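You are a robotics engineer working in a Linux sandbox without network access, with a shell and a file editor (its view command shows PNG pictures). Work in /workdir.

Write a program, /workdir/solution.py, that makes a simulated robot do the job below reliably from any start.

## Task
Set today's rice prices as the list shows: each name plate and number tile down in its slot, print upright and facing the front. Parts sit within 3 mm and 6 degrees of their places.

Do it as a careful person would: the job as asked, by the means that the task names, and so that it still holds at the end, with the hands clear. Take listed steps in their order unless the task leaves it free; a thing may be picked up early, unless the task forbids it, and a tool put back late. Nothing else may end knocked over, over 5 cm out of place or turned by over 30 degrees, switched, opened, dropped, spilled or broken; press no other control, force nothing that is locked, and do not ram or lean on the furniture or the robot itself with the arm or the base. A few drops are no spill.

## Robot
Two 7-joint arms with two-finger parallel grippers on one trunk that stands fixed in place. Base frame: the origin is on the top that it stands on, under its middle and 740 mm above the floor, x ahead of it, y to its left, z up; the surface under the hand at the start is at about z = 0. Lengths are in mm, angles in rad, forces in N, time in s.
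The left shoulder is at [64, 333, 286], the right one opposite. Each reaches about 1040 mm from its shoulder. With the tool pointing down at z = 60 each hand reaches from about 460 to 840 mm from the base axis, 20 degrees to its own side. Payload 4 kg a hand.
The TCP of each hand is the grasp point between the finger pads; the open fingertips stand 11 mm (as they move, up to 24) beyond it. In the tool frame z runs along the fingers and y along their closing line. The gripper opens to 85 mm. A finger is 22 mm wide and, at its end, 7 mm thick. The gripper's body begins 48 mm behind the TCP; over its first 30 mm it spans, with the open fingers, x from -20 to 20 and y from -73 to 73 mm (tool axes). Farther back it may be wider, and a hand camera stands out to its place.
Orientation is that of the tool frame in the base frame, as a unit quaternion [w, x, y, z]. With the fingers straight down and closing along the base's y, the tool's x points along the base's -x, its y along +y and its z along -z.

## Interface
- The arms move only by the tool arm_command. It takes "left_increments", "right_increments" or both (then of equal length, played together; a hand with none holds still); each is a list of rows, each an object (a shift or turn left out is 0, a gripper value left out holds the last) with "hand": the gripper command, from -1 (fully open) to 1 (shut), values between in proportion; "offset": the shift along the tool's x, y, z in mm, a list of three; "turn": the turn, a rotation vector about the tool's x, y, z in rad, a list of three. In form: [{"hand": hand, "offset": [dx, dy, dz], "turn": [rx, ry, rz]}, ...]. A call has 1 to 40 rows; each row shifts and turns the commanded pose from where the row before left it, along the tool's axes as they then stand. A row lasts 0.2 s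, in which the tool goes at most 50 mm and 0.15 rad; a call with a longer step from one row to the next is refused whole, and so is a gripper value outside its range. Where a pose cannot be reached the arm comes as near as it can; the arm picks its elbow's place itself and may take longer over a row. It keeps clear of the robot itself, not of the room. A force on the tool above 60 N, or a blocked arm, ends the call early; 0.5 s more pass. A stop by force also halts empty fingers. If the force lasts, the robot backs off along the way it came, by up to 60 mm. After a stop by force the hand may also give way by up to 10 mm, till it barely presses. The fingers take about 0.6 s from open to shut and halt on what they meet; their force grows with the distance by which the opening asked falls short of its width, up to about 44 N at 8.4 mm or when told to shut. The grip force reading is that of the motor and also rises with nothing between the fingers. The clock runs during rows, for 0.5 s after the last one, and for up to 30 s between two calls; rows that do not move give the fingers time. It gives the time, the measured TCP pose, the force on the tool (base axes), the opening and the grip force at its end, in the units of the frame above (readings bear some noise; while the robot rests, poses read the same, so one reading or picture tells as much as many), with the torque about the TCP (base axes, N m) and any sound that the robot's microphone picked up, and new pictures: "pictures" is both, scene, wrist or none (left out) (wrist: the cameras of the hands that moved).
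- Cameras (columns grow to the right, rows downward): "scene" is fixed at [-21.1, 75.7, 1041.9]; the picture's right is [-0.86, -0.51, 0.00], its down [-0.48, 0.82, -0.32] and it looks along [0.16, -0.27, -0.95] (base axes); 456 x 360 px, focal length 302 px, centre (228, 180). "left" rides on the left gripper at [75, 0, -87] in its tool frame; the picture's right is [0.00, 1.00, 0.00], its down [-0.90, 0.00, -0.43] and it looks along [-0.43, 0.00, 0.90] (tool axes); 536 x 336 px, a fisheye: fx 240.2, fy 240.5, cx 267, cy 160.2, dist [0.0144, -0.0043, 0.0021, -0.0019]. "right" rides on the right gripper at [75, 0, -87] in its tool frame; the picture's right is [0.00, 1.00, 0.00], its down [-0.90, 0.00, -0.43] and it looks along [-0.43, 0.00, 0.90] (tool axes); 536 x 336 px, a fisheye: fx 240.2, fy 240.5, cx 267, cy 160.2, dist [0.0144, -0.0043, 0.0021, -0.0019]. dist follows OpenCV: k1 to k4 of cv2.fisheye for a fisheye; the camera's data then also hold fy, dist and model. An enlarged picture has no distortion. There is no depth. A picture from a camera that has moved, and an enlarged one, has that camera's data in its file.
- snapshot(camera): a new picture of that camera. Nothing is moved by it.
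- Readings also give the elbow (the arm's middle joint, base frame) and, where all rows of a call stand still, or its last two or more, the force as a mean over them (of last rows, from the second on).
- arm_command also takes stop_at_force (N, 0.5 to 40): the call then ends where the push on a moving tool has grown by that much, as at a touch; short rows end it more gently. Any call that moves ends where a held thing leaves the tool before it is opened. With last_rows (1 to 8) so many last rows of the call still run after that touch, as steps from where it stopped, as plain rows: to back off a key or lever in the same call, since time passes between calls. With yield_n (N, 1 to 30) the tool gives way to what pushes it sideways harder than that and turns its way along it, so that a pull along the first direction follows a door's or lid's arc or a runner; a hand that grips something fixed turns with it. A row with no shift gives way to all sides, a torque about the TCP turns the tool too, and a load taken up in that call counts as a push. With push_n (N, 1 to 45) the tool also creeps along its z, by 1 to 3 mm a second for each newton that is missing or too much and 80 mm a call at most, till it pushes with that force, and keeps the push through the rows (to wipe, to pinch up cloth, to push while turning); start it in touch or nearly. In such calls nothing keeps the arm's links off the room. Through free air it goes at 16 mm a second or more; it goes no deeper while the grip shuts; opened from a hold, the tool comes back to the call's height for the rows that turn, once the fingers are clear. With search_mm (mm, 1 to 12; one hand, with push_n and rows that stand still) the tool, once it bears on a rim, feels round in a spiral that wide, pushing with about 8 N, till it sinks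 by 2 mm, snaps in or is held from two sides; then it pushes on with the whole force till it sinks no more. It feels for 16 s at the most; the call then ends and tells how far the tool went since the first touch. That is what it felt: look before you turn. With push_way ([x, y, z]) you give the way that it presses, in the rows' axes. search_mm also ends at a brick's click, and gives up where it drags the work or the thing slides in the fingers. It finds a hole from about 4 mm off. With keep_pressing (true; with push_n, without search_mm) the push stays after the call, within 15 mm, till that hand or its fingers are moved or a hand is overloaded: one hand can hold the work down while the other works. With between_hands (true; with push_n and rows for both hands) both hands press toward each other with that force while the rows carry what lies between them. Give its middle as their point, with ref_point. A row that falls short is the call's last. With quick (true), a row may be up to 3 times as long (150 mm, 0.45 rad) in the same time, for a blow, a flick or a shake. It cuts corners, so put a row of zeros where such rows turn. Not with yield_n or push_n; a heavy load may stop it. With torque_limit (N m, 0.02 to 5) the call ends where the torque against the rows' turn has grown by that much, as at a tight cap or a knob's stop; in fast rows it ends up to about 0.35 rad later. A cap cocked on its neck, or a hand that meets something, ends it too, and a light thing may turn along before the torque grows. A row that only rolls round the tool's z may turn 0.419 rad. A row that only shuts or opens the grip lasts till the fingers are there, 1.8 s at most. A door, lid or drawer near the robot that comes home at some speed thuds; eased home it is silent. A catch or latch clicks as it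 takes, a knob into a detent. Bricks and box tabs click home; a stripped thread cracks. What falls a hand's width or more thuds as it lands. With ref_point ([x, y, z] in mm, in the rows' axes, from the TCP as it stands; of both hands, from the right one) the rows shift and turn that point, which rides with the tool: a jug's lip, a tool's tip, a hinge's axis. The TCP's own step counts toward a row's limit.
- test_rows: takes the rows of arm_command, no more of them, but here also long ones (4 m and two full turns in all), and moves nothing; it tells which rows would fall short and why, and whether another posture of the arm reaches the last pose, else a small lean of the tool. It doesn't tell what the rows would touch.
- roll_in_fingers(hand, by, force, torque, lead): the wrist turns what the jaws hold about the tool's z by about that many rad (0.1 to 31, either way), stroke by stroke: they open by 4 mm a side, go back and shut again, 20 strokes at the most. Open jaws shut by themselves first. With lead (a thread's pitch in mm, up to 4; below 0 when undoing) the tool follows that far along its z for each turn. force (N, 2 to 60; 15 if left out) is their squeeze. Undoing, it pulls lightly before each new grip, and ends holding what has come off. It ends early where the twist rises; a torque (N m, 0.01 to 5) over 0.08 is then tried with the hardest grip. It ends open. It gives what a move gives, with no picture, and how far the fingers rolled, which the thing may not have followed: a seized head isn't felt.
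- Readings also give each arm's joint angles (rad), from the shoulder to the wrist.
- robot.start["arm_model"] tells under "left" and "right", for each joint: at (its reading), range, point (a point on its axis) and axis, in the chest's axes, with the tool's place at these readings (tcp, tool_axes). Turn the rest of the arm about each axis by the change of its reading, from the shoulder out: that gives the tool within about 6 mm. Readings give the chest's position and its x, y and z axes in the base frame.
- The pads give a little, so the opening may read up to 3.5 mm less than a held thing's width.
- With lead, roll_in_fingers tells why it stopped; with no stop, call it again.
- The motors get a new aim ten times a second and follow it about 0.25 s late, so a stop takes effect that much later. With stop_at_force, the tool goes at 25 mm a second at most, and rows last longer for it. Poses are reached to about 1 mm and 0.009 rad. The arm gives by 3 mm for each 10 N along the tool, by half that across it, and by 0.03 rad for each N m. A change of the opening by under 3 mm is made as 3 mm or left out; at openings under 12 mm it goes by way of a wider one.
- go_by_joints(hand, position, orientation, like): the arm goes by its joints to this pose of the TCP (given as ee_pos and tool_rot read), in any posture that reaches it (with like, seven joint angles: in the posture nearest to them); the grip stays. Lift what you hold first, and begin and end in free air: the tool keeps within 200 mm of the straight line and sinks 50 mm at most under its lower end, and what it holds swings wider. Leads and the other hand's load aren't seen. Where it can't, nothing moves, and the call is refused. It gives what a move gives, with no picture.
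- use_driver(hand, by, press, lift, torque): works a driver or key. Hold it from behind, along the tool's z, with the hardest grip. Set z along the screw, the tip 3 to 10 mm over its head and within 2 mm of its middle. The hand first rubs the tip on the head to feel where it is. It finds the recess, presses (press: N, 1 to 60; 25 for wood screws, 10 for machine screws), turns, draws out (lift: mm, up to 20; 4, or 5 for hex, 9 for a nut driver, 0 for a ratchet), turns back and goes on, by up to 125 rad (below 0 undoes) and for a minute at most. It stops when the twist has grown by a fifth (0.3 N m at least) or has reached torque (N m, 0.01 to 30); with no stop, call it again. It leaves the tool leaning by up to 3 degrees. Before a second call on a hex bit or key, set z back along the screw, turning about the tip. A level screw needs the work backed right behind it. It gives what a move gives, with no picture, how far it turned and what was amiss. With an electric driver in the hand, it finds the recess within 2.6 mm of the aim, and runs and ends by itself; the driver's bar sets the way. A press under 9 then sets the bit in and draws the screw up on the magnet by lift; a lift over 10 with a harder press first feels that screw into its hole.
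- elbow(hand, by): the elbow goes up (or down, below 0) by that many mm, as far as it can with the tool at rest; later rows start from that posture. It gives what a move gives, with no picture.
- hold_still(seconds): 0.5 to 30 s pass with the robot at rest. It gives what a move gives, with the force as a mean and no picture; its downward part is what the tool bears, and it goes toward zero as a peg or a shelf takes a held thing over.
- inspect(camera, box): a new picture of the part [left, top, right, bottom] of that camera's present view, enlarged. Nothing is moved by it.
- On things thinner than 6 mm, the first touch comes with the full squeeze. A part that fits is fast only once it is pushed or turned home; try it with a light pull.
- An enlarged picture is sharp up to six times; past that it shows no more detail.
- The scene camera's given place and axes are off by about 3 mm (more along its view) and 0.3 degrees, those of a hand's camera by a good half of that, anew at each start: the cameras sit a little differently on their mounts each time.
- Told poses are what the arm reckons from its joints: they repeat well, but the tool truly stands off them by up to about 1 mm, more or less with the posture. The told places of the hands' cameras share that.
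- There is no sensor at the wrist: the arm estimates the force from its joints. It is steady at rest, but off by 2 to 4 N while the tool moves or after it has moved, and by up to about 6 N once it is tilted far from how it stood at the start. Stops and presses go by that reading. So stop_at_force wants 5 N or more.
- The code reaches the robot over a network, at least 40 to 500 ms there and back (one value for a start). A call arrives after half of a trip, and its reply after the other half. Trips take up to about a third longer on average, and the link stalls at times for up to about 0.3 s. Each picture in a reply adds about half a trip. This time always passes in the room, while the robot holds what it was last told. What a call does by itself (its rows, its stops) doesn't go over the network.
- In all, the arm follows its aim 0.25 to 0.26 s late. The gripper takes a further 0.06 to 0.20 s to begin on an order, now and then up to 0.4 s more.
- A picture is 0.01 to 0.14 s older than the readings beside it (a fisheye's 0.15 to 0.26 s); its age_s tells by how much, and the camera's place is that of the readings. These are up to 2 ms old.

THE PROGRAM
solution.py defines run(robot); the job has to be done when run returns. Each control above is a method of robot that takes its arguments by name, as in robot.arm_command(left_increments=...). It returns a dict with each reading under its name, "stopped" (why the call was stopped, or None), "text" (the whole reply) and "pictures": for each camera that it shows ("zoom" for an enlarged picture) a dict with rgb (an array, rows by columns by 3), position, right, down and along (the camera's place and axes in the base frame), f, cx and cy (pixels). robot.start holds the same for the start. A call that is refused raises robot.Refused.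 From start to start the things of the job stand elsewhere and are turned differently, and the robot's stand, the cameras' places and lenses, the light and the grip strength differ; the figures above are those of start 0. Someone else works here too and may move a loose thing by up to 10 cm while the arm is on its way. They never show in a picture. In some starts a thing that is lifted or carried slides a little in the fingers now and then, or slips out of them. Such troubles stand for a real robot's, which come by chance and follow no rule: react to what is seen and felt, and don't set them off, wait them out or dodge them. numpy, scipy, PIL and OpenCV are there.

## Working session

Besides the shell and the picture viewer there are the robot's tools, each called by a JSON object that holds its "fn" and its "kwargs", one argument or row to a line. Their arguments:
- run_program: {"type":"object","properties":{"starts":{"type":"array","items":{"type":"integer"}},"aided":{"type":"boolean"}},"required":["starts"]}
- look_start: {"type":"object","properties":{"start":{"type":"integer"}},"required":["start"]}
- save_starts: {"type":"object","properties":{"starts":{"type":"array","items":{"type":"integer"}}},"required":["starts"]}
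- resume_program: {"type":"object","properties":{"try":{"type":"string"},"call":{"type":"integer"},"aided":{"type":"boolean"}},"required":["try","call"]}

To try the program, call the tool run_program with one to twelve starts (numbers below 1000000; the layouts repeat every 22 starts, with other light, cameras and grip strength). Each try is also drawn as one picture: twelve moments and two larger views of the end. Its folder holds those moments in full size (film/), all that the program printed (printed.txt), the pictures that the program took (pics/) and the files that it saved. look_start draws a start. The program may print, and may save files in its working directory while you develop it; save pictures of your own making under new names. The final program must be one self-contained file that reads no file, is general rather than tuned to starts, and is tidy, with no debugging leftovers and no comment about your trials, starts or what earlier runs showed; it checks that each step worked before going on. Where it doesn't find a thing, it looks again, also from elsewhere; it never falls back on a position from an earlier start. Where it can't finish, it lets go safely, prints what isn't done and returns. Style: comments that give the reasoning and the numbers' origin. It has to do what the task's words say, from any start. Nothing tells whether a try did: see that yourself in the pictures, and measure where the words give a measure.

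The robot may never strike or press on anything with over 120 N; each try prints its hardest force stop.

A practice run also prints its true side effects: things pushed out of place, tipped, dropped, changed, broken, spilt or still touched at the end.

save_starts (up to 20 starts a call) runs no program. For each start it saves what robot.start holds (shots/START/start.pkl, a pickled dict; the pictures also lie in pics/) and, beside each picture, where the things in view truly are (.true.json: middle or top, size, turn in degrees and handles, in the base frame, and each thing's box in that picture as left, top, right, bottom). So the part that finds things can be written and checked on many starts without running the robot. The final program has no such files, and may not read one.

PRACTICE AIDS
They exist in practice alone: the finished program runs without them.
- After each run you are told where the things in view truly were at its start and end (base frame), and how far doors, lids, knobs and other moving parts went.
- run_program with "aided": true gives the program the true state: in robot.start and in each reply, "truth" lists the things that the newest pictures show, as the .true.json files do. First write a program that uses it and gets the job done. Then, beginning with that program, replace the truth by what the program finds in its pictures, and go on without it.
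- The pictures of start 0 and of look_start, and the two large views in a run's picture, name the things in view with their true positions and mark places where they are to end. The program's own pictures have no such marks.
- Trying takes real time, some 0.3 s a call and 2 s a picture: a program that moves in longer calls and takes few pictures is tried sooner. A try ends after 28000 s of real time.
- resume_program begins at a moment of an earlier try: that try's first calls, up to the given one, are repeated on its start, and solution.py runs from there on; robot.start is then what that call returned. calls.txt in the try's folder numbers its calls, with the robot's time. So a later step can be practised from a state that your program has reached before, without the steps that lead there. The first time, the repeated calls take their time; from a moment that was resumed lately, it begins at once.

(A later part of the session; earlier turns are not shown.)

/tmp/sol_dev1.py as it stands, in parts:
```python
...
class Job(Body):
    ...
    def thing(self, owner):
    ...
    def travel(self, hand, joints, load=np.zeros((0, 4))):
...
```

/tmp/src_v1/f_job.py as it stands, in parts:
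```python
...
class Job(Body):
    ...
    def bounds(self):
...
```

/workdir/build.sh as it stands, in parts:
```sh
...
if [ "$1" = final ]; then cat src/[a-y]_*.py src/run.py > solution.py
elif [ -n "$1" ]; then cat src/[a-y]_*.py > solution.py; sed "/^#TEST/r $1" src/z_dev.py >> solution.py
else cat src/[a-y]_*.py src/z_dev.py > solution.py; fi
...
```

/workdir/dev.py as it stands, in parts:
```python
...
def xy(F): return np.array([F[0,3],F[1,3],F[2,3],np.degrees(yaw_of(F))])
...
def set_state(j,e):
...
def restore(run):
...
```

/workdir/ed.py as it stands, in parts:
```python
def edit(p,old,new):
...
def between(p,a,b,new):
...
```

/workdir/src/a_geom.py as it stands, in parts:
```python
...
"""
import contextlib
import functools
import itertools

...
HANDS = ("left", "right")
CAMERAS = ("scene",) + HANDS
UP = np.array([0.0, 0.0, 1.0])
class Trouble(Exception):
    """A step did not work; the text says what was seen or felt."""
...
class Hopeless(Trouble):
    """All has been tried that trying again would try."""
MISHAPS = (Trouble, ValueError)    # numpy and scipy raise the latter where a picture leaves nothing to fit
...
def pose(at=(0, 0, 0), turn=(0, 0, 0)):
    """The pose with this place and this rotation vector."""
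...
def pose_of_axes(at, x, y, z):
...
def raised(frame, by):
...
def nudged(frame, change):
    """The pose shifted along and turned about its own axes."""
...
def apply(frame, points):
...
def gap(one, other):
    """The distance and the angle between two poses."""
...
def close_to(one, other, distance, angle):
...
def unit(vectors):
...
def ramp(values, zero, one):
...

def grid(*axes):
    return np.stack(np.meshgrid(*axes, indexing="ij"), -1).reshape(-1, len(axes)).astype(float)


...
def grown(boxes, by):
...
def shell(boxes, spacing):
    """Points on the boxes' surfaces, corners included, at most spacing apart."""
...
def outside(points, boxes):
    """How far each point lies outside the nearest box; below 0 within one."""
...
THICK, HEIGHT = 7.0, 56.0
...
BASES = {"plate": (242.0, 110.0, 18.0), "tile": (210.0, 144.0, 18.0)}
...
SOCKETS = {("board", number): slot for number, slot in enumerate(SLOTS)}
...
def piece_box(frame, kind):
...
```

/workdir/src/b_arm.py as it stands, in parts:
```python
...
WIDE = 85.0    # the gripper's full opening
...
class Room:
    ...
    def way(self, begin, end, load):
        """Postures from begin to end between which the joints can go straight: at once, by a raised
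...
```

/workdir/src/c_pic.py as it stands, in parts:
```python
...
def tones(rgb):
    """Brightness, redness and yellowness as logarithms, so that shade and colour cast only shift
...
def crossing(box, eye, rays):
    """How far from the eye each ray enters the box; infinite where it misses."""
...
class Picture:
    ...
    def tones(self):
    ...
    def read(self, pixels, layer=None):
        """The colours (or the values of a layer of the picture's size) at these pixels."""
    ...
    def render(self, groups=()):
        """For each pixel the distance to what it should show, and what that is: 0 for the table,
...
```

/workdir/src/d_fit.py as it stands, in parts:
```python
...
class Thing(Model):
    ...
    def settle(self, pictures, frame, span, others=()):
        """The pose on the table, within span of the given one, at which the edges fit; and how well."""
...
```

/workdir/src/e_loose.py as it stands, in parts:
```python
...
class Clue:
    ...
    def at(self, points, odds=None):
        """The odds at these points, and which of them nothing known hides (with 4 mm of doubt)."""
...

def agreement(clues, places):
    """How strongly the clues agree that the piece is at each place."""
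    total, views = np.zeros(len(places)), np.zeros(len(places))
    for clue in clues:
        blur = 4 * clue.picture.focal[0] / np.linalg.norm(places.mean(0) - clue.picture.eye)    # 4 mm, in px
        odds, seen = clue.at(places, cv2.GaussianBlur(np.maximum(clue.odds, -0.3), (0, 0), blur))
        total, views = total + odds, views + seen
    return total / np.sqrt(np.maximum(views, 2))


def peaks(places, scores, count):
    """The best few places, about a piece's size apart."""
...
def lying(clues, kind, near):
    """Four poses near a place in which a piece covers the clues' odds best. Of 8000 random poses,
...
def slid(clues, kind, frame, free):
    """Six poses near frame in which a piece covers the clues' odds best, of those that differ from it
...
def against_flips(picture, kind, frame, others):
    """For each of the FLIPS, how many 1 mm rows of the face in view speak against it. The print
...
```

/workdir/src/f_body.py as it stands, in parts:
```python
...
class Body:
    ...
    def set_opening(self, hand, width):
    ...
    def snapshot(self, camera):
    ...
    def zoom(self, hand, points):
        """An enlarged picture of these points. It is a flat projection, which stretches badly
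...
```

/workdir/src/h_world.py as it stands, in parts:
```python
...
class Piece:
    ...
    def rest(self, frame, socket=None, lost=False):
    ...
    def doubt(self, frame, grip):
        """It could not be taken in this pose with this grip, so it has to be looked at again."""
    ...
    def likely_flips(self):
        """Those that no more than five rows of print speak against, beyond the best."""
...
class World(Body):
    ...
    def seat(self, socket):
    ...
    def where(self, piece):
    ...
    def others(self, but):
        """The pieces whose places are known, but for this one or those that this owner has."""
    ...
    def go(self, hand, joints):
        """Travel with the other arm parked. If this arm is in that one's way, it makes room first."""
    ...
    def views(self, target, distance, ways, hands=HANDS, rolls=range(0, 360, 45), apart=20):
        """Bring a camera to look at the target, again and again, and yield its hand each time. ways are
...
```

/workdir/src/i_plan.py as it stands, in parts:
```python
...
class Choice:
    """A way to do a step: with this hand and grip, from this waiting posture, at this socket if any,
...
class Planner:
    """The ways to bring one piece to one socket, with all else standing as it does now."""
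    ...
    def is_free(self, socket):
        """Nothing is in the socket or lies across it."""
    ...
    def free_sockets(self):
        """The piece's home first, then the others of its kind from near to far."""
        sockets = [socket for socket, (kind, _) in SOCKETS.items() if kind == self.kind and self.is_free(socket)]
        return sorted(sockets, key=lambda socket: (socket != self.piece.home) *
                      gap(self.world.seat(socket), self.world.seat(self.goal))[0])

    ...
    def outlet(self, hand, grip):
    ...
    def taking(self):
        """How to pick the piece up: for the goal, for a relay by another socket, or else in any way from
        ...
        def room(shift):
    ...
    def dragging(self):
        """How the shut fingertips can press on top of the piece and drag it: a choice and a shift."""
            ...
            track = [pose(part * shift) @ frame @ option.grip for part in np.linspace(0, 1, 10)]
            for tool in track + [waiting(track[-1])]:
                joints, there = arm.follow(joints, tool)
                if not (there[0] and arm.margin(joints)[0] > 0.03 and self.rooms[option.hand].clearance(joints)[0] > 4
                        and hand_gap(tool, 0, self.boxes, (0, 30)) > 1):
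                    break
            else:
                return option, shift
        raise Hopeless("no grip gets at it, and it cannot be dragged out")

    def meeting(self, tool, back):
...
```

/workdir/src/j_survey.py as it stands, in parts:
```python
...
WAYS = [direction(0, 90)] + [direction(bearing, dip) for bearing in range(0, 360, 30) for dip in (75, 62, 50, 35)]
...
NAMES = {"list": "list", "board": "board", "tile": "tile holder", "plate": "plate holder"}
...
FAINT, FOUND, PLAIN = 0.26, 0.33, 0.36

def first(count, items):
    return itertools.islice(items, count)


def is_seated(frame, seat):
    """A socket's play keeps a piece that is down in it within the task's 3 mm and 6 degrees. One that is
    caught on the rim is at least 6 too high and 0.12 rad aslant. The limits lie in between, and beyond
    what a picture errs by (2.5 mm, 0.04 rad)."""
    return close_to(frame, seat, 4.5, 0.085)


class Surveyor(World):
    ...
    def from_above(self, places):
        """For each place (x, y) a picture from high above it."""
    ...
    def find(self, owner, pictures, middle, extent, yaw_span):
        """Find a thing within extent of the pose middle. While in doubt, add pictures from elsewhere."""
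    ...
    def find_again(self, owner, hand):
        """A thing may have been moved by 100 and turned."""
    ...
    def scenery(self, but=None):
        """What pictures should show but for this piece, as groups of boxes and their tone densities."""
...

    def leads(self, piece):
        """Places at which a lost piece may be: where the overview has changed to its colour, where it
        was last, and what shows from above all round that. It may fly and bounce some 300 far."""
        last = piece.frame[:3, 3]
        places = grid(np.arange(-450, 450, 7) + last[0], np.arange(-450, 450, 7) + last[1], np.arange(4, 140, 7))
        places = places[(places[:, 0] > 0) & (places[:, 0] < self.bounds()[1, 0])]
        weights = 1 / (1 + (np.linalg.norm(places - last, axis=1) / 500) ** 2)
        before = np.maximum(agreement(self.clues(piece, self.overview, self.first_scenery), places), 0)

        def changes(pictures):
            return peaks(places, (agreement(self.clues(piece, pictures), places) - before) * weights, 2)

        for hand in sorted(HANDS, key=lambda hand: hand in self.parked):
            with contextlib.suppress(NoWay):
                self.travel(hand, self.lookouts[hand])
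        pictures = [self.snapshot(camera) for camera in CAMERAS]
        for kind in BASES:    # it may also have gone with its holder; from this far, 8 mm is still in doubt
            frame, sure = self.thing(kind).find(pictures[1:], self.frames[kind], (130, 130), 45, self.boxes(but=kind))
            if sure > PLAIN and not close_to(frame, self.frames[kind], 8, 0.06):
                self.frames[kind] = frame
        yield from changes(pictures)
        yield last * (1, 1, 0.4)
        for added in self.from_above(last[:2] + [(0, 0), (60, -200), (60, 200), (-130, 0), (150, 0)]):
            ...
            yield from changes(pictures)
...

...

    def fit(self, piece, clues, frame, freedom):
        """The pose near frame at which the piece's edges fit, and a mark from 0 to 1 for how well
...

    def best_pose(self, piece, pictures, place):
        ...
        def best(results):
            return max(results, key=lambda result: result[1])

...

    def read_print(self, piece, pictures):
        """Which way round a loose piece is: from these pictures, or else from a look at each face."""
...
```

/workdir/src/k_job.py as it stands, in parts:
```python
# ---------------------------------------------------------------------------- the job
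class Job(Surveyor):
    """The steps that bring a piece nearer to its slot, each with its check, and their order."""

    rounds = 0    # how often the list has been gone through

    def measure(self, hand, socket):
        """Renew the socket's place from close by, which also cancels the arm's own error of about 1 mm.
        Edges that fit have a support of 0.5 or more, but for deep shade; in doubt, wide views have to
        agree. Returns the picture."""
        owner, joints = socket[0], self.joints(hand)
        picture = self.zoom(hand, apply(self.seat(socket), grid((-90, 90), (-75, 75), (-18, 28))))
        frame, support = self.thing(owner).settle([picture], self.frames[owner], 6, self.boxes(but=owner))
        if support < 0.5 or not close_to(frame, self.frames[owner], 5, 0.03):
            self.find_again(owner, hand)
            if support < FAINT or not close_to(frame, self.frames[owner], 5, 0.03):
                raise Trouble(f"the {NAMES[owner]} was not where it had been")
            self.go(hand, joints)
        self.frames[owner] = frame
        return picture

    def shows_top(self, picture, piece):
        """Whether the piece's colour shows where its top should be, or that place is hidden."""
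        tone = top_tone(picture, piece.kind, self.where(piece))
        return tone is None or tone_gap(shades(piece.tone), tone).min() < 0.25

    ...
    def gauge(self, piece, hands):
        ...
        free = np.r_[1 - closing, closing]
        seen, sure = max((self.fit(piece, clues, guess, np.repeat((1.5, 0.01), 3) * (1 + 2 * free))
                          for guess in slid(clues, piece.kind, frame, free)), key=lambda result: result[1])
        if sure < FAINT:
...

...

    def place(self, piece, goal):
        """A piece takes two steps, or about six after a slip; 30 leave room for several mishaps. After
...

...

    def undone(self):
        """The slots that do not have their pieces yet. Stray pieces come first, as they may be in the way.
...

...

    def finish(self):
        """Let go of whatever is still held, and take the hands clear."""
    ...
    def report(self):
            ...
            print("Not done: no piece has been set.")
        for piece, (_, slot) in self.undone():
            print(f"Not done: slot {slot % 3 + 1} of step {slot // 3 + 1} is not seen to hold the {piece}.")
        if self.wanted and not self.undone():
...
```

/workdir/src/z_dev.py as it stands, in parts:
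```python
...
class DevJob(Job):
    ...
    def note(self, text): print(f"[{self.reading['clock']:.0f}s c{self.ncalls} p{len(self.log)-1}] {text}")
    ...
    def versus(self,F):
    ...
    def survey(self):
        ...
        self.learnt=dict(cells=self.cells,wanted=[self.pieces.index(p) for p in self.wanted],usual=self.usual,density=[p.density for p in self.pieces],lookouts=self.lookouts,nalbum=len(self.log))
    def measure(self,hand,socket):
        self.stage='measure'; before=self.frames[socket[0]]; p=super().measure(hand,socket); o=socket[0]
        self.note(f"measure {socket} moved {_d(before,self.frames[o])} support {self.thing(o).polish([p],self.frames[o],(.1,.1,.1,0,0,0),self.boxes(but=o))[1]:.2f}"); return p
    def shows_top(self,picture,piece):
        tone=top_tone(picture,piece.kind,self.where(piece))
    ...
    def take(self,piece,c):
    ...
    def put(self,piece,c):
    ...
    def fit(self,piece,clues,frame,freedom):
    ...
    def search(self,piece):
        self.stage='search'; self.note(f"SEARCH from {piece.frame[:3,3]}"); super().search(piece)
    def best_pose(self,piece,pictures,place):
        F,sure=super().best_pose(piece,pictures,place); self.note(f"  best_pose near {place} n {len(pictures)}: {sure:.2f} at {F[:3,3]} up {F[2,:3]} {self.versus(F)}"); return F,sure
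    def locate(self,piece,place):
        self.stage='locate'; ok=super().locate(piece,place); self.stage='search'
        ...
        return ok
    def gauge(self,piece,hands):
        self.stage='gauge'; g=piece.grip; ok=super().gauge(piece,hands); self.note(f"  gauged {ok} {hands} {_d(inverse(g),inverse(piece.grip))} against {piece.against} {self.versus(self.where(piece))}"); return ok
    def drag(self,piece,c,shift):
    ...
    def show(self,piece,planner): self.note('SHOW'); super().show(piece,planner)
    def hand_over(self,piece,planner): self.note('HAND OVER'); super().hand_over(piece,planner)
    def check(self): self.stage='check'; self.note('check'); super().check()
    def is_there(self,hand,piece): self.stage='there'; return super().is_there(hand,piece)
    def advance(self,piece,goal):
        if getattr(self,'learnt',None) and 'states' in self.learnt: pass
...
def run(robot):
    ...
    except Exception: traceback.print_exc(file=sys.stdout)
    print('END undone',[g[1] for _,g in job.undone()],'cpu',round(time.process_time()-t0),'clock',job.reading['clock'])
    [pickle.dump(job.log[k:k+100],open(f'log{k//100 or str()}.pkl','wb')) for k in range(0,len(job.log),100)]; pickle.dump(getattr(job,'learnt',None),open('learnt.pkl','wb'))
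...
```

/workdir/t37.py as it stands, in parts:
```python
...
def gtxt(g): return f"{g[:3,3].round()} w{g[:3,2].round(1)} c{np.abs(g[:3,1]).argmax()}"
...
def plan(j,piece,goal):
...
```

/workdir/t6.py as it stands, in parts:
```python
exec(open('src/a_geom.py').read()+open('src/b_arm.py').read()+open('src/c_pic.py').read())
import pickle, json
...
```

```bash
cd /workdir && grep -n "TEST\|TROUBLE\|LOCATED\|DRAG\|LAY\|HAND\|SHOW\|gauged\|check\|not seen" runs/020_start33/out.txt | cut -c1-220; echo; grep -n "TEST\|TROUBLE\|LOCATED\|DRAG\|LAY\|HAND\|SHOW\|gauged\|check\|not seen" runs/020_start34/out.txt | cut -c1-220
```

```text
33:[196s c97 p20] TEST fake plate by [ 54.04 -78.28  -0.  ]
35:[206s c104 p23] TROUBLE plate from seat 4: the plate holder was not where it had been
47:[236s c122 p26] TEST fake tile by [-39.14  37.22  -0.  ]
49:[265s c133 p29] TROUBLE tile from seat 9: the tile holder was not where it had been
56:[286s c142 p30] TEST drop tile from seat 9 at [ 375.51 -369.67  141.15] part 0.50
59:[287s c143 p30] TROUBLE tile from seat 9: it slipped out of the fingers
63:[346s c166 p37] LOCATED None against [ 0. 72.  0. 70.] | true number six tile [ 0.1 -0.4  0.7] tilt 65/116
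68:[384s c176 p38] SHOW
69:[411s c185 p39]   gauged True ['left'] [ 0.  -2.6  1.6] [   0.  -180.    -2.5] against [ 0. 88. 14. 90.] | true number six tile [-1.2  1.6  0.6] tilt 32/33
70:[411s c185 p39] HAND OVER
71:[464s c203 p41]   gauged True ('left', 'right') [-0.   1.7  0.2] [ 3.2  0.  -0. ] against [ 0. 88. 14. 90.] | true number six tile [-0.1 -0.2  0.3] tilt 68/68
84:[534s c233 p44] TEST drop tile from seat 8 at [ 348.59 -498.62  128.68] part 0.00
86:[535s c234 p44] TROUBLE tile from seat 8: it slipped out of the fingers
90:[594s c254 p50] LOCATED None against [ 1. 37.  1. 36.] | true number four tile [ 0.3 -0.5 -0.4] tilt 90/90
95:[642s c264 p51] SHOW
97:[668s c276 p52]   gauged True ['left'] [-0.5  2.4  0. ] [  31.2 -177.3    0. ] against [ 1. 54. 15. 55.] | true number four tile [-0.  -3.6 -0.2] tilt 90/90
98:[668s c276 p52] HAND OVER
99:[678s c277 p52] TROUBLE tile from seat 8: the hands find no place to meet
101:[678s c277 p52] HAND OVER
102:[678s c277 p52] TROUBLE tile from seat 8: the hands find no place to meet
104:[678s c277 p52] HAND OVER
105:[678s c277 p52] TROUBLE tile from seat 8: the hands find no place to meet
108:[678s c277 p52] LAY DOWN
115:[766s c301 p53] TEST drop plate from seat 1 at [289.68 -15.38 163.37] part 0.59
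118:[767s c302 p53] TROUBLE plate from seat 1: it slipped out of the fingers
122:[806s c323 p59] LOCATED None against [ 0. 54. 35. 54.] | true white rice plate [-1.7  1.2 -1.6] tilt 90/94
128:[851s c336 p60] TROUBLE plate from seat 1: the fingers missed it
132:[901s c357 p66] LOCATED None against [ 0. 54. 42. 54.] | true white rice plate [-0.6 -0.5 -0.9] tilt 90/90
137:[952s c371 p67] HAND OVER
138:[975s c381 p69]   gauged True ('left', 'right') [-1.  -1.2  0. ] [ 0.   0.  -1.7] against [ 0. 54. 42. 54.] | true white rice plate [1.  1.2 0.1] tilt 65/65
171:[1139s c463 p80] TEST drop plate from seat 3 at [ 381.38 -131.79  202.25] part 0.99
173:[1140s c464 p80] TROUBLE plate from seat 3: it slipped out of the fingers
177:[1188s c484 p86] LOCATED None against [ 0. 54.  0. 54.] | true red rice plate [-0.5 -0.1  0.7] tilt 90/88
182:[1227s c495 p87] SHOW
183:[1251s c503 p88]   gauged True ['left'] [ 0.6 -0.6  0. ] [  -0.2 -180.    -0. ] against [ 0. 72. 14. 72.] | true red rice plate [-0.3  0.5  0.2] tilt 90/90
184:[1251s c503 p88] HAND OVER
185:[1289s c517 p90]   gauged True ('left', 'right') [0.3 1.3 0. ] [ 0.  -0.  -0.4] against [ 0. 72. 14. 72.] | true red rice plate [-1.1 -0.8  0. ] tilt 42/45
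214:[1402s c578 p98] check
231:[1480s c607 p106] LOCATED None against [ 0. 54.  0. 54.] | true number four tile [ 1.6  0.5 -0.5] tilt 90/90
236:[1540s c620 p107] SHOW
237:[1560s c628 p108]   gauged True ['left'] [ 0.  -1.8  0.1] [-6.4 -0.   0. ] against [ 0. 72. 14. 72.] | true number four tile [0.5 1.9 0.2] tilt 150/148
238:[1560s c628 p108] HAND OVER
239:[1619s c639 p110]   gauged True ('left', 'right') [ 0.   1.3 -1.1] [ 6.7 -0.   0. ] against [ 0. 72. 14. 72.] | true number four tile [-0.7  0.6  1.5] tilt 48/49
248:[1666s c664 p112] check

8:[151s c65 p12] TEST drop plate from seat 2 at [287.65 371.79 180.4 ] part 0.71
10:[152s c66 p12] TROUBLE plate from seat 2: it slipped out of the fingers
14:[185s c85 p18] LOCATED None against [ 0. 54.  0. 54.] | true sticky rice plate [-1.2  0.5 -1.4] tilt 90/90
19:[219s c94 p19] SHOW
22:[251s c109 p20]   gauged True ['right'] [-1.1  1.1  0. ] [ 0.   0.  -0.3] against [ 0. 72. 14. 72.] | true sticky rice plate [ 0.2 -0.3  0.5] tilt 31/31
23:[251s c109 p20] HAND OVER
24:[287s c120 p22]   gauged True ('left', 'right') [-1.  -1.6  0. ] [0.  0.  1.6] against [ 0. 72. 14. 72.] | true sticky rice plate [0.4 1.  0.1] tilt 65/65
53:[401s c178 p30] TEST fake plate by [ 70.56 -20.45  -0.  ]
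55:[410s c185 p33] TROUBLE plate from seat 4: the plate holder was not where it had been
68:[453s c210 p38] TEST fake tile by [ 35.03 -78.29  -0.  ]
70:[478s c220 p41] TROUBLE tile from seat 3: the tile holder was not where it had been
87:[532s c249 p45] TEST drop tile from seat 1 at [179.82 141.98 149.59] part 0.81
89:[533s c250 p45] TROUBLE tile from seat 1: it slipped out of the fingers
93:[592s c274 p52] LOCATED None against [0. 0. 0. 0.] | true number four tile [-0.6 -0.1  1.1] tilt 90/90
94:[592s c274 p52] TROUBLE tile from seat 1: no grip gets at it
101:[625s c284 p53] TEST drop plate from seat 1 at [279.84 599.67 128.59] part 0.00
103:[626s c285 p53] TROUBLE plate from seat 1: it slipped out of the fingers
107:[660s c304 p59] LOCATED ('plate', 0) against [ 0. 18. 12. 18.] | true white rice plate [ 1.9 -0.9 -0.1] tilt 0/0
143:[785s c368 p69] TROUBLE plate from seat 3: it was not where it had been
147:[845s c394 p77] LOCATED None against [ 2. 56. 10. 56.] | true red rice plate [ 1.1 -3.8  1.7] tilt 12/19
162:[893s c421 p81] TEST drop tile from seat 9 at [250.44 -97.34 127.64] part 0.00
164:[894s c422 p81] TROUBLE tile from seat 9: it slipped out of the fingers
168:[932s c442 p87] LOCATED None against [ 0. 54. 42. 54.] | true number six tile [ 0.6 -0.   0.8] tilt 90/91
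173:[974s c454 p88] HAND OVER
175:[998s c464 p90]   gauged True ('left', 'right') [0.  0.2 0.7] [2.1 0.  0. ] against [ 0. 54. 42. 54.] | true number six tile [ 0.2 -0.3 -1.6] tilt 44/43
193:[1064s c501 p95] check
208:plate from seat 4: it is not seen to stand right
211:[1144s c541 p105] LOCATED ('board', 3) against [ 0. 36.  7. 29.] | true brown rice plate [0.6 2.2 0.3] tilt 5/0
212:[1144s c541 p105] TROUBLE tile from seat 1: no grip gets at it, and it cannot be dragged out
214:[1144s c541 p105] check
229:plate from seat 4: it is not seen to stand right
232:[1270s c583 p116] LOCATED None against [ 0. 18.  9. 18.] | true brown rice plate [ 0.1 -2.8  1.4] tilt 5/1
238:[1309s c600 p120] TROUBLE plate from seat 4: the board was not where it had been
245:[1339s c616 p124] TROUBLE tile from seat 1: no grip gets at it, and it cannot be dragged out
247:[1339s c616 p124] check
259:[1368s c620 p125] TROUBLE tile from seat 1: no grip gets at it, and it cannot be dragged out
261:[1368s c620 p125] check
```

```bash
cd /workdir && cat > /tmp/e1.py <<'EOF'
from ed import *
edit('a_geom.py','import contextlib\n','import contextlib\nimport copy\n')
edit('e_loose.py','''def agreement(clues, places):''','''def change_clue(clue, before, moved):
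    """The same view with odds that go by change rather than by colour: by how far a pixel's tone lies outside
    all that an earlier picture from there has within 2 px. Boxes that are known to have moved count for nothing."""
    old, new, near = before.tones(), clue.picture.tones(), np.ones((5, 5))
    new -= np.median(new - old, axis=(0, 1))
    beyond = (np.maximum(new - cv2.dilate(old, near), cv2.erode(old, near) - new) * (0.5, 1, 1)).max(-1)
    changed = copy.copy(clue)
    changed.odds = (2 * ramp(beyond, 0.03, 0.2) - 1) * (clue.picture.render([grown(moved, 6)])[1] == 0)
    return changed


def agreement(clues, places):''')
between('j_survey.py','    def leads(self, piece):','    def fit(self, piece, clues','''    def changes(self, piece, pictures):
        """Clues to what is new since the overview, from those of the pictures that were taken from the same place."""
        old, new = sum(self.first_scenery[0], []), sum(self.scenery(piece)[0], [])
        apart = cdist(*[[middle[:3, 3] for middle, _ in boxes] for boxes in (old, new)]) > 5
        moved = [*itertools.compress(old, apart.all(1)), *itertools.compress(new, apart.all(0))]
        return [change_clue(clue, before, moved) for clue, before in zip(self.clues(piece, pictures), self.overview)
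                if close_to(clue.picture.told, before.told, 5, 0.02)]

    def look_round(self):
        """The overview anew. A holder may have been moved meanwhile; from this far, 8 mm is still in doubt."""
        for hand in sorted(HANDS, key=lambda hand: hand in self.parked):
            with contextlib.suppress(NoWay):
                self.travel(hand, self.lookouts[hand])
        pictures = [self.snapshot(camera) for camera in CAMERAS]
        for kind in BASES:
            frame, sure = self.thing(kind).find(pictures[1:], self.frames[kind], (130, 130), 45, self.boxes(but=kind))
            if sure > PLAIN and not close_to(frame, self.frames[kind], 8, 0.06):
                self.frames[kind] = frame
        return pictures

    def leads(self, piece):
        """Places at which a lost piece may be: where it rested, where the overview has changed, below where
        it slipped, and where its colour shows from above. It may fly and bounce some 300 far, rarely more."""
        last, (low, high) = piece.frame[:3, 3], self.bounds()
        places = grid(np.arange(0, high[0], 7), np.arange(low[1] - 150, high[1] + 150, 7), np.arange(4, 140, 7))
        weights = 1 / (1 + (np.linalg.norm(places - last, axis=1) / 500) ** 2)

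        def once(place):
            weights[np.linalg.norm((places - place)[:, :2], axis=1) < 50] = 0
            return place

        if self.may_rest(piece, piece.frame) > 0.9:
            yield once(last)
        before = np.maximum(agreement(self.clues(piece, self.overview, self.first_scenery), places), 0)
        pictures = self.look_round()
        scores = agreement(self.clues(piece, pictures), places) + agreement(self.changes(piece, pictures), places)
        for _ in range(3):
            yield from map(once, peaks(places, (scores - before) * weights, 1))
        yield last * (1, 1, 0.4)
        spots = grid((130, 400), np.linspace(low[1] + 170, high[1] - 170, 4))
        for added in self.from_above([last[:2], *sorted(spots, key=lambda spot: np.linalg.norm(spot - last[:2]))]):
            pictures += [added, self.snapshot("scene")]
            for some in (pictures, pictures[-2:]):
                scores = agreement(self.clues(piece, some), places)
                yield from map(once, peaks(places, (scores - before) * weights, 1))

''')
between('j_survey.py','    def best_pose(self','    def read_print(','''    def may_rest(self, piece, frame):
        """1 for a pose in which the piece can lie; less if it would reach into the table or another
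        thing, or hang in the air. One that is level may lie on something unknown."""
        core = shell(grown([piece_box(frame, piece.kind)], -2), 10)
        free = np.minimum(core[:, 2], outside(core, self.boxes(but=piece)))
        return 1 - 0.6 * ramp((free < 0).mean(), 0.05, 0.4) - 0.4 * (free.min() > 7 and abs(frame[2, 1]) < 0.98)

    def best_pose(self, piece, pictures, place):
        """The pose near place that fits these pictures best, and its mark."""
        clues, boxes = self.clues(piece, pictures), self.boxes(but=piece)

        def loose(guess):
            frame, sure = self.fit(piece, clues, guess, (3, 3, 3, 0.1, 0.1, 0.1))
            return frame, sure * self.may_rest(piece, frame)

        seats = [self.seat(socket) for socket, (kind, _) in SOCKETS.items() if kind == piece.kind]
        results = [self.fit(piece, clues, seat, (1.5, 1, 1, 0.01, 0.01, 0.01)) for seat in seats
                   if outside(seat[:3, 3], boxes) > 0 and gap(seat, pose(place))[0] < 130]
        places = place * (1, 1, 0) + grid(np.arange(-90, 91, 4), np.arange(-90, 91, 4), np.arange(3, 150, 4))
        for spot in peaks(places, agreement(clues, places), 3):
            results += map(loose, lying(clues, piece.kind, spot))
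        found = surest([(pose(place), 0)] + results)
        # A shadow's edge may have been taken for the piece's own, so poses close by get their chance.
        for _ in range(3 if found[1] > FOUND / 2 else 0):
            shakes = self.chance.normal(size=(10, 6)) * (3, 3, 3, 0.05, 0.05, 0.05)
            found = surest([found] + [loose(nudged(found[0], shake)) for shake in shakes])
        return found

    def look_at(self, piece, place):
        """Look closely at a place from three sides. Returns the piece's best pose there, its mark, and the
        pictures. A face that has 15 rows amiss whichever way round is hardly that of a piece."""
        boxes, above = self.boxes(but=piece), place + 12 * UP
        hiding = [box for box in boxes if outside(above, [box]) > 0]
        ways = [(2 * self.chance.random() + 8 * abs(way[2] + 0.88)
                 + 4 * any(crossing(box, above, -way) < np.inf for box in hiding), way) for way in WAYS]
        around = place + grid((-90, 90), (-90, 90), (-10, 30))
        pictures = [self.zoom(hand, around) for hand in first(3, self.views(place, 260, ways, apart=40))]
        if len(pictures) < 2:
            return None, 0, pictures
        frame, sure = self.best_pose(piece, pictures, place)
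        amiss = sum(against_flips(picture, piece.kind, frame, boxes) for picture in pictures).min()
        return frame, sure * (0.6 if amiss > 15 else 1), pictures

    def search(self, piece):
        """Follow the leads till the piece is found. A doubtful find has to wait for a few more leads."""
        for hand in HANDS:
            self.set_opening(hand, WIDE)
        frame, sure, pictures = None, 0, []
        for count, place in enumerate(self.leads(piece)):
            frame, sure, pictures = surest([(frame, sure, pictures), self.look_at(piece, place)])
            if sure > max(0.48 - 0.05 * count, FOUND):
                break
        if sure < FAINT:
            raise Hopeless("it is lost and not to be seen")
        corners = shell([piece_box(frame, piece.kind)], 100)
        if corners[:, 2].max() < THICK + 3 and abs(frame[2, 1]) > 0.995:    # flat on the table, then exactly so
            x, y = unit(frame[:3, 0] * (1, 1, 0)), np.sign(frame[2, 1]) * UP
            frame = pose_of_axes((*frame[:2, 3], THICK / 2), x, y, np.cross(x, y))
        piece.rest(frame)
        self.read_print(piece, pictures)
        for socket, (kind, _) in SOCKETS.items():
            if kind == piece.kind and len(piece.likely_flips()) == 1 and is_seated(piece.frame, self.seat(socket)):
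                piece.rest(None, socket)
                break

''')
edit('j_survey.py','''def first(count, items):
    return itertools.islice(items, count)


''','')
edit('a_geom.py','''def grid(*axes):''','''def first(count, items):
    return itertools.islice(items, count)


def surest(results):
    """Of results (pose, mark, ...) the one with the best mark."""
    return max(results, key=lambda result: result[1])


def grid(*axes):''')
edit('d_fit.py','return max(results, key=lambda result: result[1])','return surest(results)')
edit('k_job.py','''        seen, sure = max((self.fit(piece, clues, guess, np.repeat((1.5, 0.01), 3) * (1 + 2 * free))
                          for guess in slid(clues, piece.kind, frame, free)), key=lambda result: result[1])''','''        seen, sure = surest(self.fit(piece, clues, guess, np.repeat((1.5, 0.01), 3) * (1 + 2 * free))
                            for guess in slid(clues, piece.kind, frame, free))''')
between('k_job.py','    def measure(self','    def shows_top','''    def measure(self, hand, socket):
        """Renew the socket's place from close by, which also cancels the arm's own error of about 1 mm.
        Edges that fit have a support of 0.5 or more, but for deep shade or a grazing view. In doubt, wide
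        views have to agree with the new place, or else with the old one. Returns the picture."""
        owner, joints = socket[0], self.joints(hand)
        old = self.frames[owner]
        picture = self.zoom(hand, apply(self.seat(socket), grid((-90, 90), (-75, 75), (-18, 28))))
        new, support = self.thing(owner).settle([picture], old, 6, self.boxes(but=owner))
        if support < 0.5 or not close_to(new, old, 5, 0.03):
            self.find_again(owner, hand)
            if support < FAINT or not close_to(new, self.frames[owner], 5, 0.03):
                new = old
            if not close_to(new, self.frames[owner], 5, 0.03):
                raise Trouble(f"the {NAMES[owner]} was not where it had been")
            self.go(hand, joints)
        self.frames[owner] = new
        return picture

''')
s=open('src/z_dev.py').read()
i=s.index('    def locate(self,piece,place):'); k=s.index('    def gauge(self')
s=s[:i]+'''    def look_at(self,piece,place):
        self.stage='locate'; r=super().look_at(piece,place); self.stage='search'; self.note(f"  look_at {r[1]:.2f}"); return r
'''+s[k:]
s=s.replace('''super().search(piece)
''','''super().search(piece)
        self.note(f"LOCATED {piece.socket} against {piece.against} {self.versus(self.where(piece))}")
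''')
open('src/z_dev.py','w').write(s)
EOF
PYTHONPATH=/workdir python3 /tmp/e1.py && ./build.sh && sed -i 's/        print(name,NAMES13\[j.pieces.index(piece)\],f.sure {sure:.2f} err/        print(name,NAMES13[j.pieces.index(piece)],f"amiss {sum(against_flips(q,piece.kind,F,j.boxes(but=piece)) for q in P).min():.0f} rest {j.may_rest(piece,F):.2f}",f\x27sure {sure:.2f} err/' t45.py && tail -2 t45.py && export OMP_NUM_THREADS=1 && (python3 t45.py 015_start12,015_start15,015_start16,8 > /tmp/b1a.txt 2>&1 &) ; timeout 570 python3 t45.py 020_start22,020_start34 > /tmp/b1b.txt 2>&1; cat /tmp/b1a.txt /tmp/b1b.txt
```

```text
                so=q.socket; q.rest(pose(place),lost=True); fa.append((j.pieces.index(q),round(float(j.best_pose(q,P,place)[1]),2))); q.rest(None,so)
        print(name,NAMES13[j.pieces.index(piece)],f"amiss {sum(against_flips(q,piece.kind,F,j.boxes(but=piece)) for q in P).min():.0f} rest {j.may_rest(piece,F):.2f}",f'sure {sure:.2f} err {err:.1f} tilt {tilt:.0f} false',fa,f'{t:.0f}s',flush=True)
12.18 sticky amiss 15 rest 0.67 sure 0.13 err 8.6 tilt 26 false [(6, 0.32)] 7s
12.21 sticky amiss 6 rest 1.00 sure 0.31 err 2.9 tilt 11 false [(0, 0.16)] 11s
12.26 sticky amiss 0 rest 1.00 sure 0.51 err 0.7 tilt 1 false [(6, 0.15)] 10s
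12.36 two amiss 0 rest 1.00 sure 0.73 err 1.1 tilt 0 false [(0, 0.08)] 8s
12.68 white amiss 0 rest 0.89 sure 0.70 err 0.9 tilt 0 false [(6, 0.1)] 10s
12.75 five amiss 0 rest 1.00 sure 0.68 err 1.4 tilt 0 false [(12, 0.21)] 8s
12.141 sticky amiss 0 rest 0.74 sure 0.18 err 145.8 tilt 22 false [] 11s
12.144 sticky amiss 13 rest 0.92 sure 0.23 err 171.1 tilt 27 false [] 11s
12.153 sticky amiss 1 rest 0.71 sure 0.15 err 10.6 tilt 10 false [] 7s
12.163 six amiss 6 rest 0.64 sure 0.25 err 190.7 tilt 84 false [] 7s
12.166 six amiss 0 rest 0.60 sure 0.28 err 0.6 tilt 1 false [(9, 0.0)] 8s
12.179 six amiss 3 rest 0.60 sure 0.35 err 1.9 tilt 3 false [(2, 0.0)] 8s
12.189 white amiss 0 rest 0.86 sure 0.72 err 0.7 tilt 0 false [(4, 0.0)] 9s
12.244 sticky amiss 3 rest 0.91 sure 0.35 err 3.2 tilt 8 false [(11, 0.0)] 9s
12.250 sticky amiss 0 rest 1.00 sure 0.56 err 1.0 tilt 2 false [(6, 0.08)] 10s
12.264 white amiss 0 rest 0.89 sure 0.61 err 0.8 tilt 0 false [(6, 0.18)] 11s
15.24 two amiss 3 rest 1.00 sure 0.69 err 0.4 tilt 1 false [(3, 0.13)] 7s
15.58 white amiss 0 rest 0.91 sure 0.68 err 1.2 tilt 0 false [(11, 0.0)] 10s
15.65 white amiss 0 rest 0.91 sure 0.63 err 1.1 tilt 0 false [(6, 0.16)] 10s
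15.77 four amiss 0 rest 1.00 sure 0.59 err 2.4 tilt 0 false [(1, 0.03)] 5s
15.89 six amiss 0 rest 1.00 sure 0.47 err 4.7 tilt 9 false [(0, 0.02)] 8s
16.21 seven amiss 0 rest 1.00 sure 0.68 err 1.0 tilt 2 false [(3, 0.06)] 7s
16.48 six amiss 0 rest 1.00 sure 0.66 err 0.9 tilt 1 false [(0, 0.03)] 8s
16.74 four amiss 0 rest 0.84 sure 0.55 err 0.2 tilt 1 false [(0, 0.09)] 7s
22.18 sticky amiss 0 rest 1.00 sure 0.82 err 0.7 tilt 0 false [(6, 0.0)] 10s
22.24 sticky amiss 0 rest 1.00 sure 0.75 err 1.2 tilt 0 false [(11, 0.0)] 10s
22.45 brown amiss 0 rest 0.40 sure 0.07 err 327.2 tilt 9 false [] 7s
22.48 brown amiss 0 rest 0.62 sure 0.43 err 1.3 tilt 1 false [(4, 0.0)] 10s
22.63 six amiss 0 rest 0.40 sure 0.08 err 427.7 tilt 3 false [] 4s
22.66 six amiss 0 rest 0.40 sure 0.08 err 223.4 tilt 78 false [] 4s
22.71 six amiss 0 rest 0.40 sure 0.20 err 223.2 tilt 83 false [] 5s
22.75 six amiss 21 rest 0.60 sure 0.22 err 201.7 tilt 37 false [] 5s
22.80 six amiss 0 rest 0.40 sure 0.11 err 279.4 tilt 84 false [] 4s
22.101 four amiss 0 rest 1.00 sure 0.70 err 1.3 tilt 1 false [(6, 0.2)] 7s
22.113 red rice amiss 0 rest 1.00 sure 0.67 err 999.0 tilt 99 false [] 10s
22.134 two amiss 3 rest 0.69 sure 0.51 err 1.6 tilt 1 false [(9, 0.0)] 8s
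22.142 six amiss 0 rest 0.40 sure 0.14 err 518.8 tilt 11 false [] 4s
22.145 six amiss 0 rest 0.40 sure 0.27 err 446.9 tilt 75 false [] 7s
22.148 six amiss 8 rest 0.60 sure 0.00 err 224.6 tilt 90 false [] 3s
22.152 six amiss 0 rest 0.60 sure 0.27 err 265.8 tilt 3 false [] 5s
22.160 six amiss 25 rest 1.00 sure 0.22 err 247.0 tilt 18 false [] 7s
22.163 six amiss 0 rest 0.60 sure 0.07 err 222.3 tilt 31 false [] 4s
22.166 six amiss 0 rest 0.60 sure 0.09 err 350.6 tilt 63 false [] 4s
22.171 six amiss 1 rest 1.00 sure 0.08 err 368.6 tilt 15 false [] 4s
22.176 six amiss 24 rest 1.00 sure 0.09 err 346.8 tilt 20 false [] 4s
22.192 two amiss 0 rest 0.60 sure 0.47 err 0.8 tilt 0 false [(9, 0.0)] 7s
22.200 six amiss 0 rest 0.60 sure 0.15 err 220.5 tilt 23 false [] 3s
22.203 six amiss 0 rest 1.00 sure 0.06 err 264.9 tilt 1 false [] 4s
22.206 six amiss 16 rest 0.60 sure 0.07 err 324.1 tilt 0 false [] 4s
22.211 six amiss 0 rest 0.60 sure 0.06 err 340.5 tilt 1 false [] 4s
22.222 six amiss 29 rest 1.00 sure 0.18 err 394.8 tilt 1 false [] 6s
22.232 two amiss 0 rest 0.60 sure 0.48 err 0.6 tilt 0 false [(9, 0.0)] 8s
22.241 six amiss 7 rest 0.60 sure 0.12 err 231.0 tilt 17 false [] 4s
22.244 six amiss 8 rest 0.99 sure 0.15 err 263.3 tilt 16 false [] 4s
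22.246 six amiss 0 rest 0.60 sure 0.15 err 297.9 tilt 29 false [] 3s
22.251 six amiss 0 rest 0.60 sure 0.11 err 351.4 tilt 22 false [] 4s
22.256 six amiss 14 rest 1.00 sure 0.15 err 284.8 tilt 11 false [] 4s
34.18 sticky amiss 0 rest 1.00 sure 0.82 err 1.8 tilt 2 false [(11, 0.0)] 10s
34.51 four amiss 0 rest 1.00 sure 0.44 err 1.5 tilt 1 false [(0, 0.12)] 8s
34.59 white amiss 0 rest 0.62 sure 0.88 err 2.0 tilt 0 false [(1, 0.13)] 10s
34.75 red rice amiss 0 rest 0.77 sure 0.59 err 3.1 tilt 3 false [(1, 0.08)] 9s
34.87 six amiss 0 rest 1.00 sure 0.46 err 1.0 tilt 1 false [(3, 0.16)] 8s
34.105 brown amiss 0 rest 0.60 sure 0.42 err 3.6 tilt 4 false [(9, 0.01)] 10s
34.115 brown amiss 0 rest 0.60 sure 0.42 err 1.3 tilt 0 false [(9, 0.25)] 11s
```

```bash
cd /workdir && cat > /tmp/e2.py <<'EOF'
from ed import *
between('j_survey.py','    def may_rest(self','    def best_pose(','''    def leeway(self, piece, frame):
        """How far points 2 under the piece's surface would lie from the table and from all other things."""
        core = shell(grown([piece_box(frame, piece.kind)], -2), 10)
        return np.minimum(core[:, 2], outside(core, self.boxes(but=piece)))

''')
edit('j_survey.py','''        def loose(guess):
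            frame, sure = self.fit(piece, clues, guess, (3, 3, 3, 0.1, 0.1, 0.1))
            return frame, sure * self.may_rest(piece, frame)
''','''        def loose(guess):    # it cannot reach into things, nor hang in the air, unless level on something unknown
            frame, sure = self.fit(piece, clues, guess, (3, 3, 3, 0.1, 0.1, 0.1))
            free = self.leeway(piece, frame)
            sunk, hanging = ramp((free < 0).mean(), 0.05, 0.4), free.min() > 7 and abs(frame[2, 1]) < 0.98
            return frame, sure * (1 - 0.6 * sunk - 0.4 * hanging)
''')
edit('j_survey.py','if self.may_rest(piece, piece.frame) > 0.9:','if self.leeway(piece, piece.frame).min() < 7:')

edit('i_plan.py','''        raise Hopeless("no grip gets at it, and it cannot be dragged out")
''','''        return Choice(), None

    def blocker(self):
        """A socketed neighbour that has to go before the piece can be taken, or None. More and more of
        the nearest are left out of account; the one with which a way opens is needed for sure."""
        outline = shell([piece_box(self.world.where(self.piece), self.kind)], 10)
        neighbours = [other for other in self.world.others(self.piece) if other.socket]
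        neighbours.sort(key=lambda other: outside(outline, [piece_box(self.world.where(other), other.kind)]).mean())
        emptier = copy.copy(self.world)
        for other in neighbours[:6]:
            emptier.pieces = [piece for piece in emptier.pieces if piece is not other]
            if Planner(emptier, self.piece, self.goal).taking():
                return other
        return None
''')
between('k_job.py','    def advance(self','    def place(self','''    def set_aside(self, other, piece, goal):
        """Move the other piece out of this one's way: to a socket 130 or more from it, best its own."""
        box = piece_box(self.where(piece), piece.kind)
        sockets = [socket for socket in Planner(self, other, self.goal(other)).free_sockets()
                   if socket not in (goal, other.socket) and gap(self.seat(socket), box[0])[0] > 130]
        way_up = [piece_box(raised(self.where(other), rise), other.kind) for rise in (0, HEIGHT)]
        if sockets:
            self.place(other, sockets[0])
        if outside(shell([box], 5), way_up).min() < 4:    # it may have leant on the other
            piece.rest(box[0], lost=True)
        if other.socket not in sockets:
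            raise Hopeless(f"the {other} is in its way")

    def free(self, piece, planner):
        """Make room round a piece that no grip gets at. One that lies on top of something falls if it
        is dragged off, so for that one this is the last resort."""
        choice, shift = planner.dragging()
        blocker = None if choice and piece.frame[2, 3] < 20 else planner.blocker()
        if not (choice or blocker):
            raise Hopeless("no grip gets at it, and it cannot be dragged out")
        return self.set_aside(blocker, piece, planner.goal) if blocker else self.drag(piece, choice, shift)

    def advance(self, piece, goal):
        """Do the next step for this piece, whatever state it is in."""
        if piece.lost:
            return self.search(piece)
        planner = Planner(self, piece, goal)
        if piece.hand and (piece.shaky or len(piece.likely_flips()) > 1):
            return self.show(piece, planner)
        if piece.hand:
            choice = planner.outlet(piece.hand, piece.grip)
            return self.put(piece, choice) if choice else self.hand_over(piece, planner)
        for other in self.pieces:
            if other.socket == goal:
                return self.set_aside(other, piece, goal)
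        choice = planner.taking()
        if piece.socket and not (choice and planner.is_free(goal)):
            raise Hopeless("there is no way to its slot")
        return self.take(piece, choice) if choice else self.free(piece, planner)

''')
between('k_job.py','    def undone(self','    def finish(self','''    def goal(self, piece):
        return ("board", self.wanted.index(piece)) if piece in self.wanted else piece.home

    def undone(self):
        """The pieces that are not where they belong. Strays come first, as they may be in the way. Then,
        from the low step up, no set piece is taller than the next, so the hand has most room."""
        pieces = [piece for piece in self.pieces if piece.socket != self.goal(piece)]
        return sorted(pieces, key=lambda piece: (piece.socket is not None, self.goal(piece)))

    def work(self):
        try:
            self.survey()
        except MISHAPS as trouble:
            print(f"{trouble}; looking again")
            self.survey()
        for _ in range(ROUNDS):
            tried = []    # one that was set, but then set aside for another, gets a new turn in the same round
            while pieces := [piece for piece in self.undone() if piece not in tried]:
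                self.place(pieces[0], self.goal(pieces[0]))
                tried += [pieces[0]] if pieces[0] in self.undone() else []
            with contextlib.suppress(*MISHAPS):
                self.check()
                if not self.undone():
                    return

''')
edit('k_job.py','''    rounds = 0    # how often the list has been gone through

''','')
edit('k_job.py','''class Job(Surveyor):''','''ROUNDS = 4    # how often the list is gone through at most


class Job(Surveyor):''')
edit('k_job.py','''        for piece, (_, slot) in self.undone():
            print(f"Not done: slot {slot % 3 + 1} of step {slot // 3 + 1} is not seen to hold the {piece}.")''','''        for piece in self.undone():
            owner, number = self.goal(piece)
            print(f"Not done: the {piece} is not seen to stand in slot {number + 1} of the {NAMES[owner]}.")''')
edit('i_plan.py','''        """The piece's home first, then the others of its kind from near to far."""
        sockets = [socket for socket, (kind, _) in SOCKETS.items() if kind == self.kind and self.is_free(socket)]
        return sorted(sockets, key=lambda socket: (socket != self.piece.home) *
                      gap(self.world.seat(socket), self.world.seat(self.goal))[0])''','''        """The goal and the piece's home first, then the others of its kind from near to far."""
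        sockets = [socket for socket, (kind, _) in SOCKETS.items() if kind == self.kind and self.is_free(socket)]
        return sorted(sockets, key=lambda socket: (socket != self.piece.home) *
                      gap(self.world.seat(socket), self.world.seat(self.goal))[0])''')
edit('z_dev.py',"[g[1] for _,g in job.undone()]","[str(p) for p in job.undone()]")
EOF
PYTHONPATH=/workdir python3 /tmp/e2.py && ./build.sh && sed -i 's/ rest {j.may_rest(piece,F):.2f}//' t45.py && cat > t54.py <<'EOF'
# blockers for recorded hopeless cases; access to each slot of a full board
from dev import *
import t37
for run,i,k in (('020_start34',52,4),('020_start34',105,4),('015_start15',90,None)):
    j,L=restore(run); set_state(j,L[i+1])
    loose=[p for p in j.pieces if not p.socket]; print(run,[(str(p),p.lost,p.frame[:3,3]) for p in loose])
    for piece in loose:
        if piece.lost or piece.hand: continue
        for step in range(5):
            t=time.time(); P=Planner(j,piece,j.goal(piece)); c=P.taking()
            if c: print(' take',c.cost,t37.gtxt(c.grip),time.time()-t); break
            d=P.dragging(); b=P.blocker(); print(' drag',bool(d[0]),'blocker',b,b and b.socket,time.time()-t,flush=True)
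            if not b: break
            box=piece_box(j.where(piece),piece.kind)
            so=[s for s in Planner(j,b,j.goal(b)).free_sockets() if s not in (j.goal(piece),b.socket) and gap(j.seat(s),box[0])[0]>130]
            print('   ',so[:2],t37.plan(j,b,so[0]))
EOF
OMP_NUM_THREADS=1 timeout 570 python3 t54.py
```

```text
020_start34 [('tile from seat 1', False, array([164.88, 254.95,  41.38]))]
 drag False blocker plate from seat 2 ('board', 0) 42.55025815963745
    [('plate', 1), ('board', 9)] take r 12.8 [ 3.  0. 35.] w[-0.5  0.  -0.9] c1 | put ('plate', 3) | take l 1.6 [-2.  0. 20.] w[ 0.3  0.  -0.9] c1 | put ('plate', 1) 15s
 take 15.690040688536188 [-32.   0. -12.] w[1.  0.  0.2] c1 24.255897760391235
020_start34 [('tile from seat 1', False, array([164.88, 254.95,  41.38]))]
 drag False blocker plate from seat 2 ('board', 0) 63.350786209106445
    [('plate', 1), ('plate', 3)] take r 12.9 [ 3.  0. 35.] w[-0.5  0.  -0.9] c1 | put ('plate', 3) | take l 1.6 [-2.  0. 20.] w[ 0.3  0.  -0.9] c1 | put ('plate', 1) 6s
 take 16.49439767958669 [-31.   0.   7.] w[0.9 0.  0.4] c1 43.99062395095825
015_start15 [('tile from seat 3', False, array([ 253.12, -525.17,   47.63])), ('tile from seat 8', False, array([ 389.67, -322.65,    3.5 ]))]
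 take 11.602718161323555 [ 0.  3. 24.] w[ 0.  -0.3 -1. ] c0 9.427801847457886
 drag False blocker None None 43.29802894592285
```

```bash
cd /workdir && grep -n "seat 8\|DRAG" runs/015_start15/out.txt | cut -c1-200; python3 -c "
from dev import *
show('015_start15',[72,75,76,77],cols=2,scale=1)
j,L=restore('015_start15'); set_state(j,L[78]); print({k:xy(F) for k,F in j.frames.items()})"
```

```text
139:[884s c365 p71] --- take tile from seat 8 right cost 2.7 grip at [-1.  0. 20.] way [ 0.17 -0.   -0.98] closing [-0. -1.  0.]
144:[907s c376 p72] TEST drop tile from seat 8 at [ 334.86 -443.7   150.19] part 0.40
147:[908s c377 p72] TROUBLE tile from seat 8: it slipped out of the fingers
148:tile from seat 8: it slipped out of the fingers
152:[946s c395 p77] TROUBLE tile from seat 8: no grip gets at it, and it cannot be dragged out
153:tile from seat 8: no grip gets at it, and it cannot be dragged out
154:[946s c395 p77] TROUBLE tile from seat 8: no grip gets at it, and it cannot be dragged out
155:tile from seat 8: no grip gets at it, and it cannot be dragged out
156:[946s c395 p77] TROUBLE tile from seat 8: no grip gets at it, and it cannot be dragged out
157:tile from seat 8: no grip gets at it, and it cannot be dragged out
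214:[1198s c494 p99] TROUBLE tile from seat 8: no grip gets at it, and it cannot be dragged out
215:tile from seat 8: no grip gets at it, and it cannot be dragged out
216:[1198s c494 p99] TROUBLE tile from seat 8: no grip gets at it, and it cannot be dragged out
217:tile from seat 8: no grip gets at it, and it cannot be dragged out
218:[1198s c494 p99] TROUBLE tile from seat 8: no grip gets at it, and it cannot be dragged out
219:tile from seat 8: no grip gets at it, and it cannot be dragged out
232:[1230s c497 p100] TROUBLE tile from seat 8: no grip gets at it, and it cannot be dragged out
233:tile from seat 8: no grip gets at it, and it cannot be dragged out
234:[1230s c497 p100] TROUBLE tile from seat 8: no grip gets at it, and it cannot be dragged out
235:tile from seat 8: no grip gets at it, and it cannot be dragged out
236:[1230s c497 p100] TROUBLE tile from seat 8: no grip gets at it, and it cannot be dragged out
237:tile from seat 8: no grip gets at it, and it cannot be dragged out
250:[1263s c500 p101] TROUBLE tile from seat 8: no grip gets at it, and it cannot be dragged out
251:tile from seat 8: no grip gets at it, and it cannot be dragged out
252:[1263s c500 p101] TROUBLE tile from seat 8: no grip gets at it, and it cannot be dragged out
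253:tile from seat 8: no grip gets at it, and it cannot be dragged out
254:[1263s c500 p101] TROUBLE tile from seat 8: no grip gets at it, and it cannot be dragged out
255:tile from seat 8: no grip gets at it, and it cannot be dragged out
{'list': array([ 523.22, -270.37,    0.05,  -95.47]), 'board': array([ 269.4 , -231.04,   -0.35,  -92.95]), 'tile': array([ 269.54, -532.12,   -0.21, -120.74]), 'plate': array([ 165.91,   26.48,    0.01, -106.99])}
```

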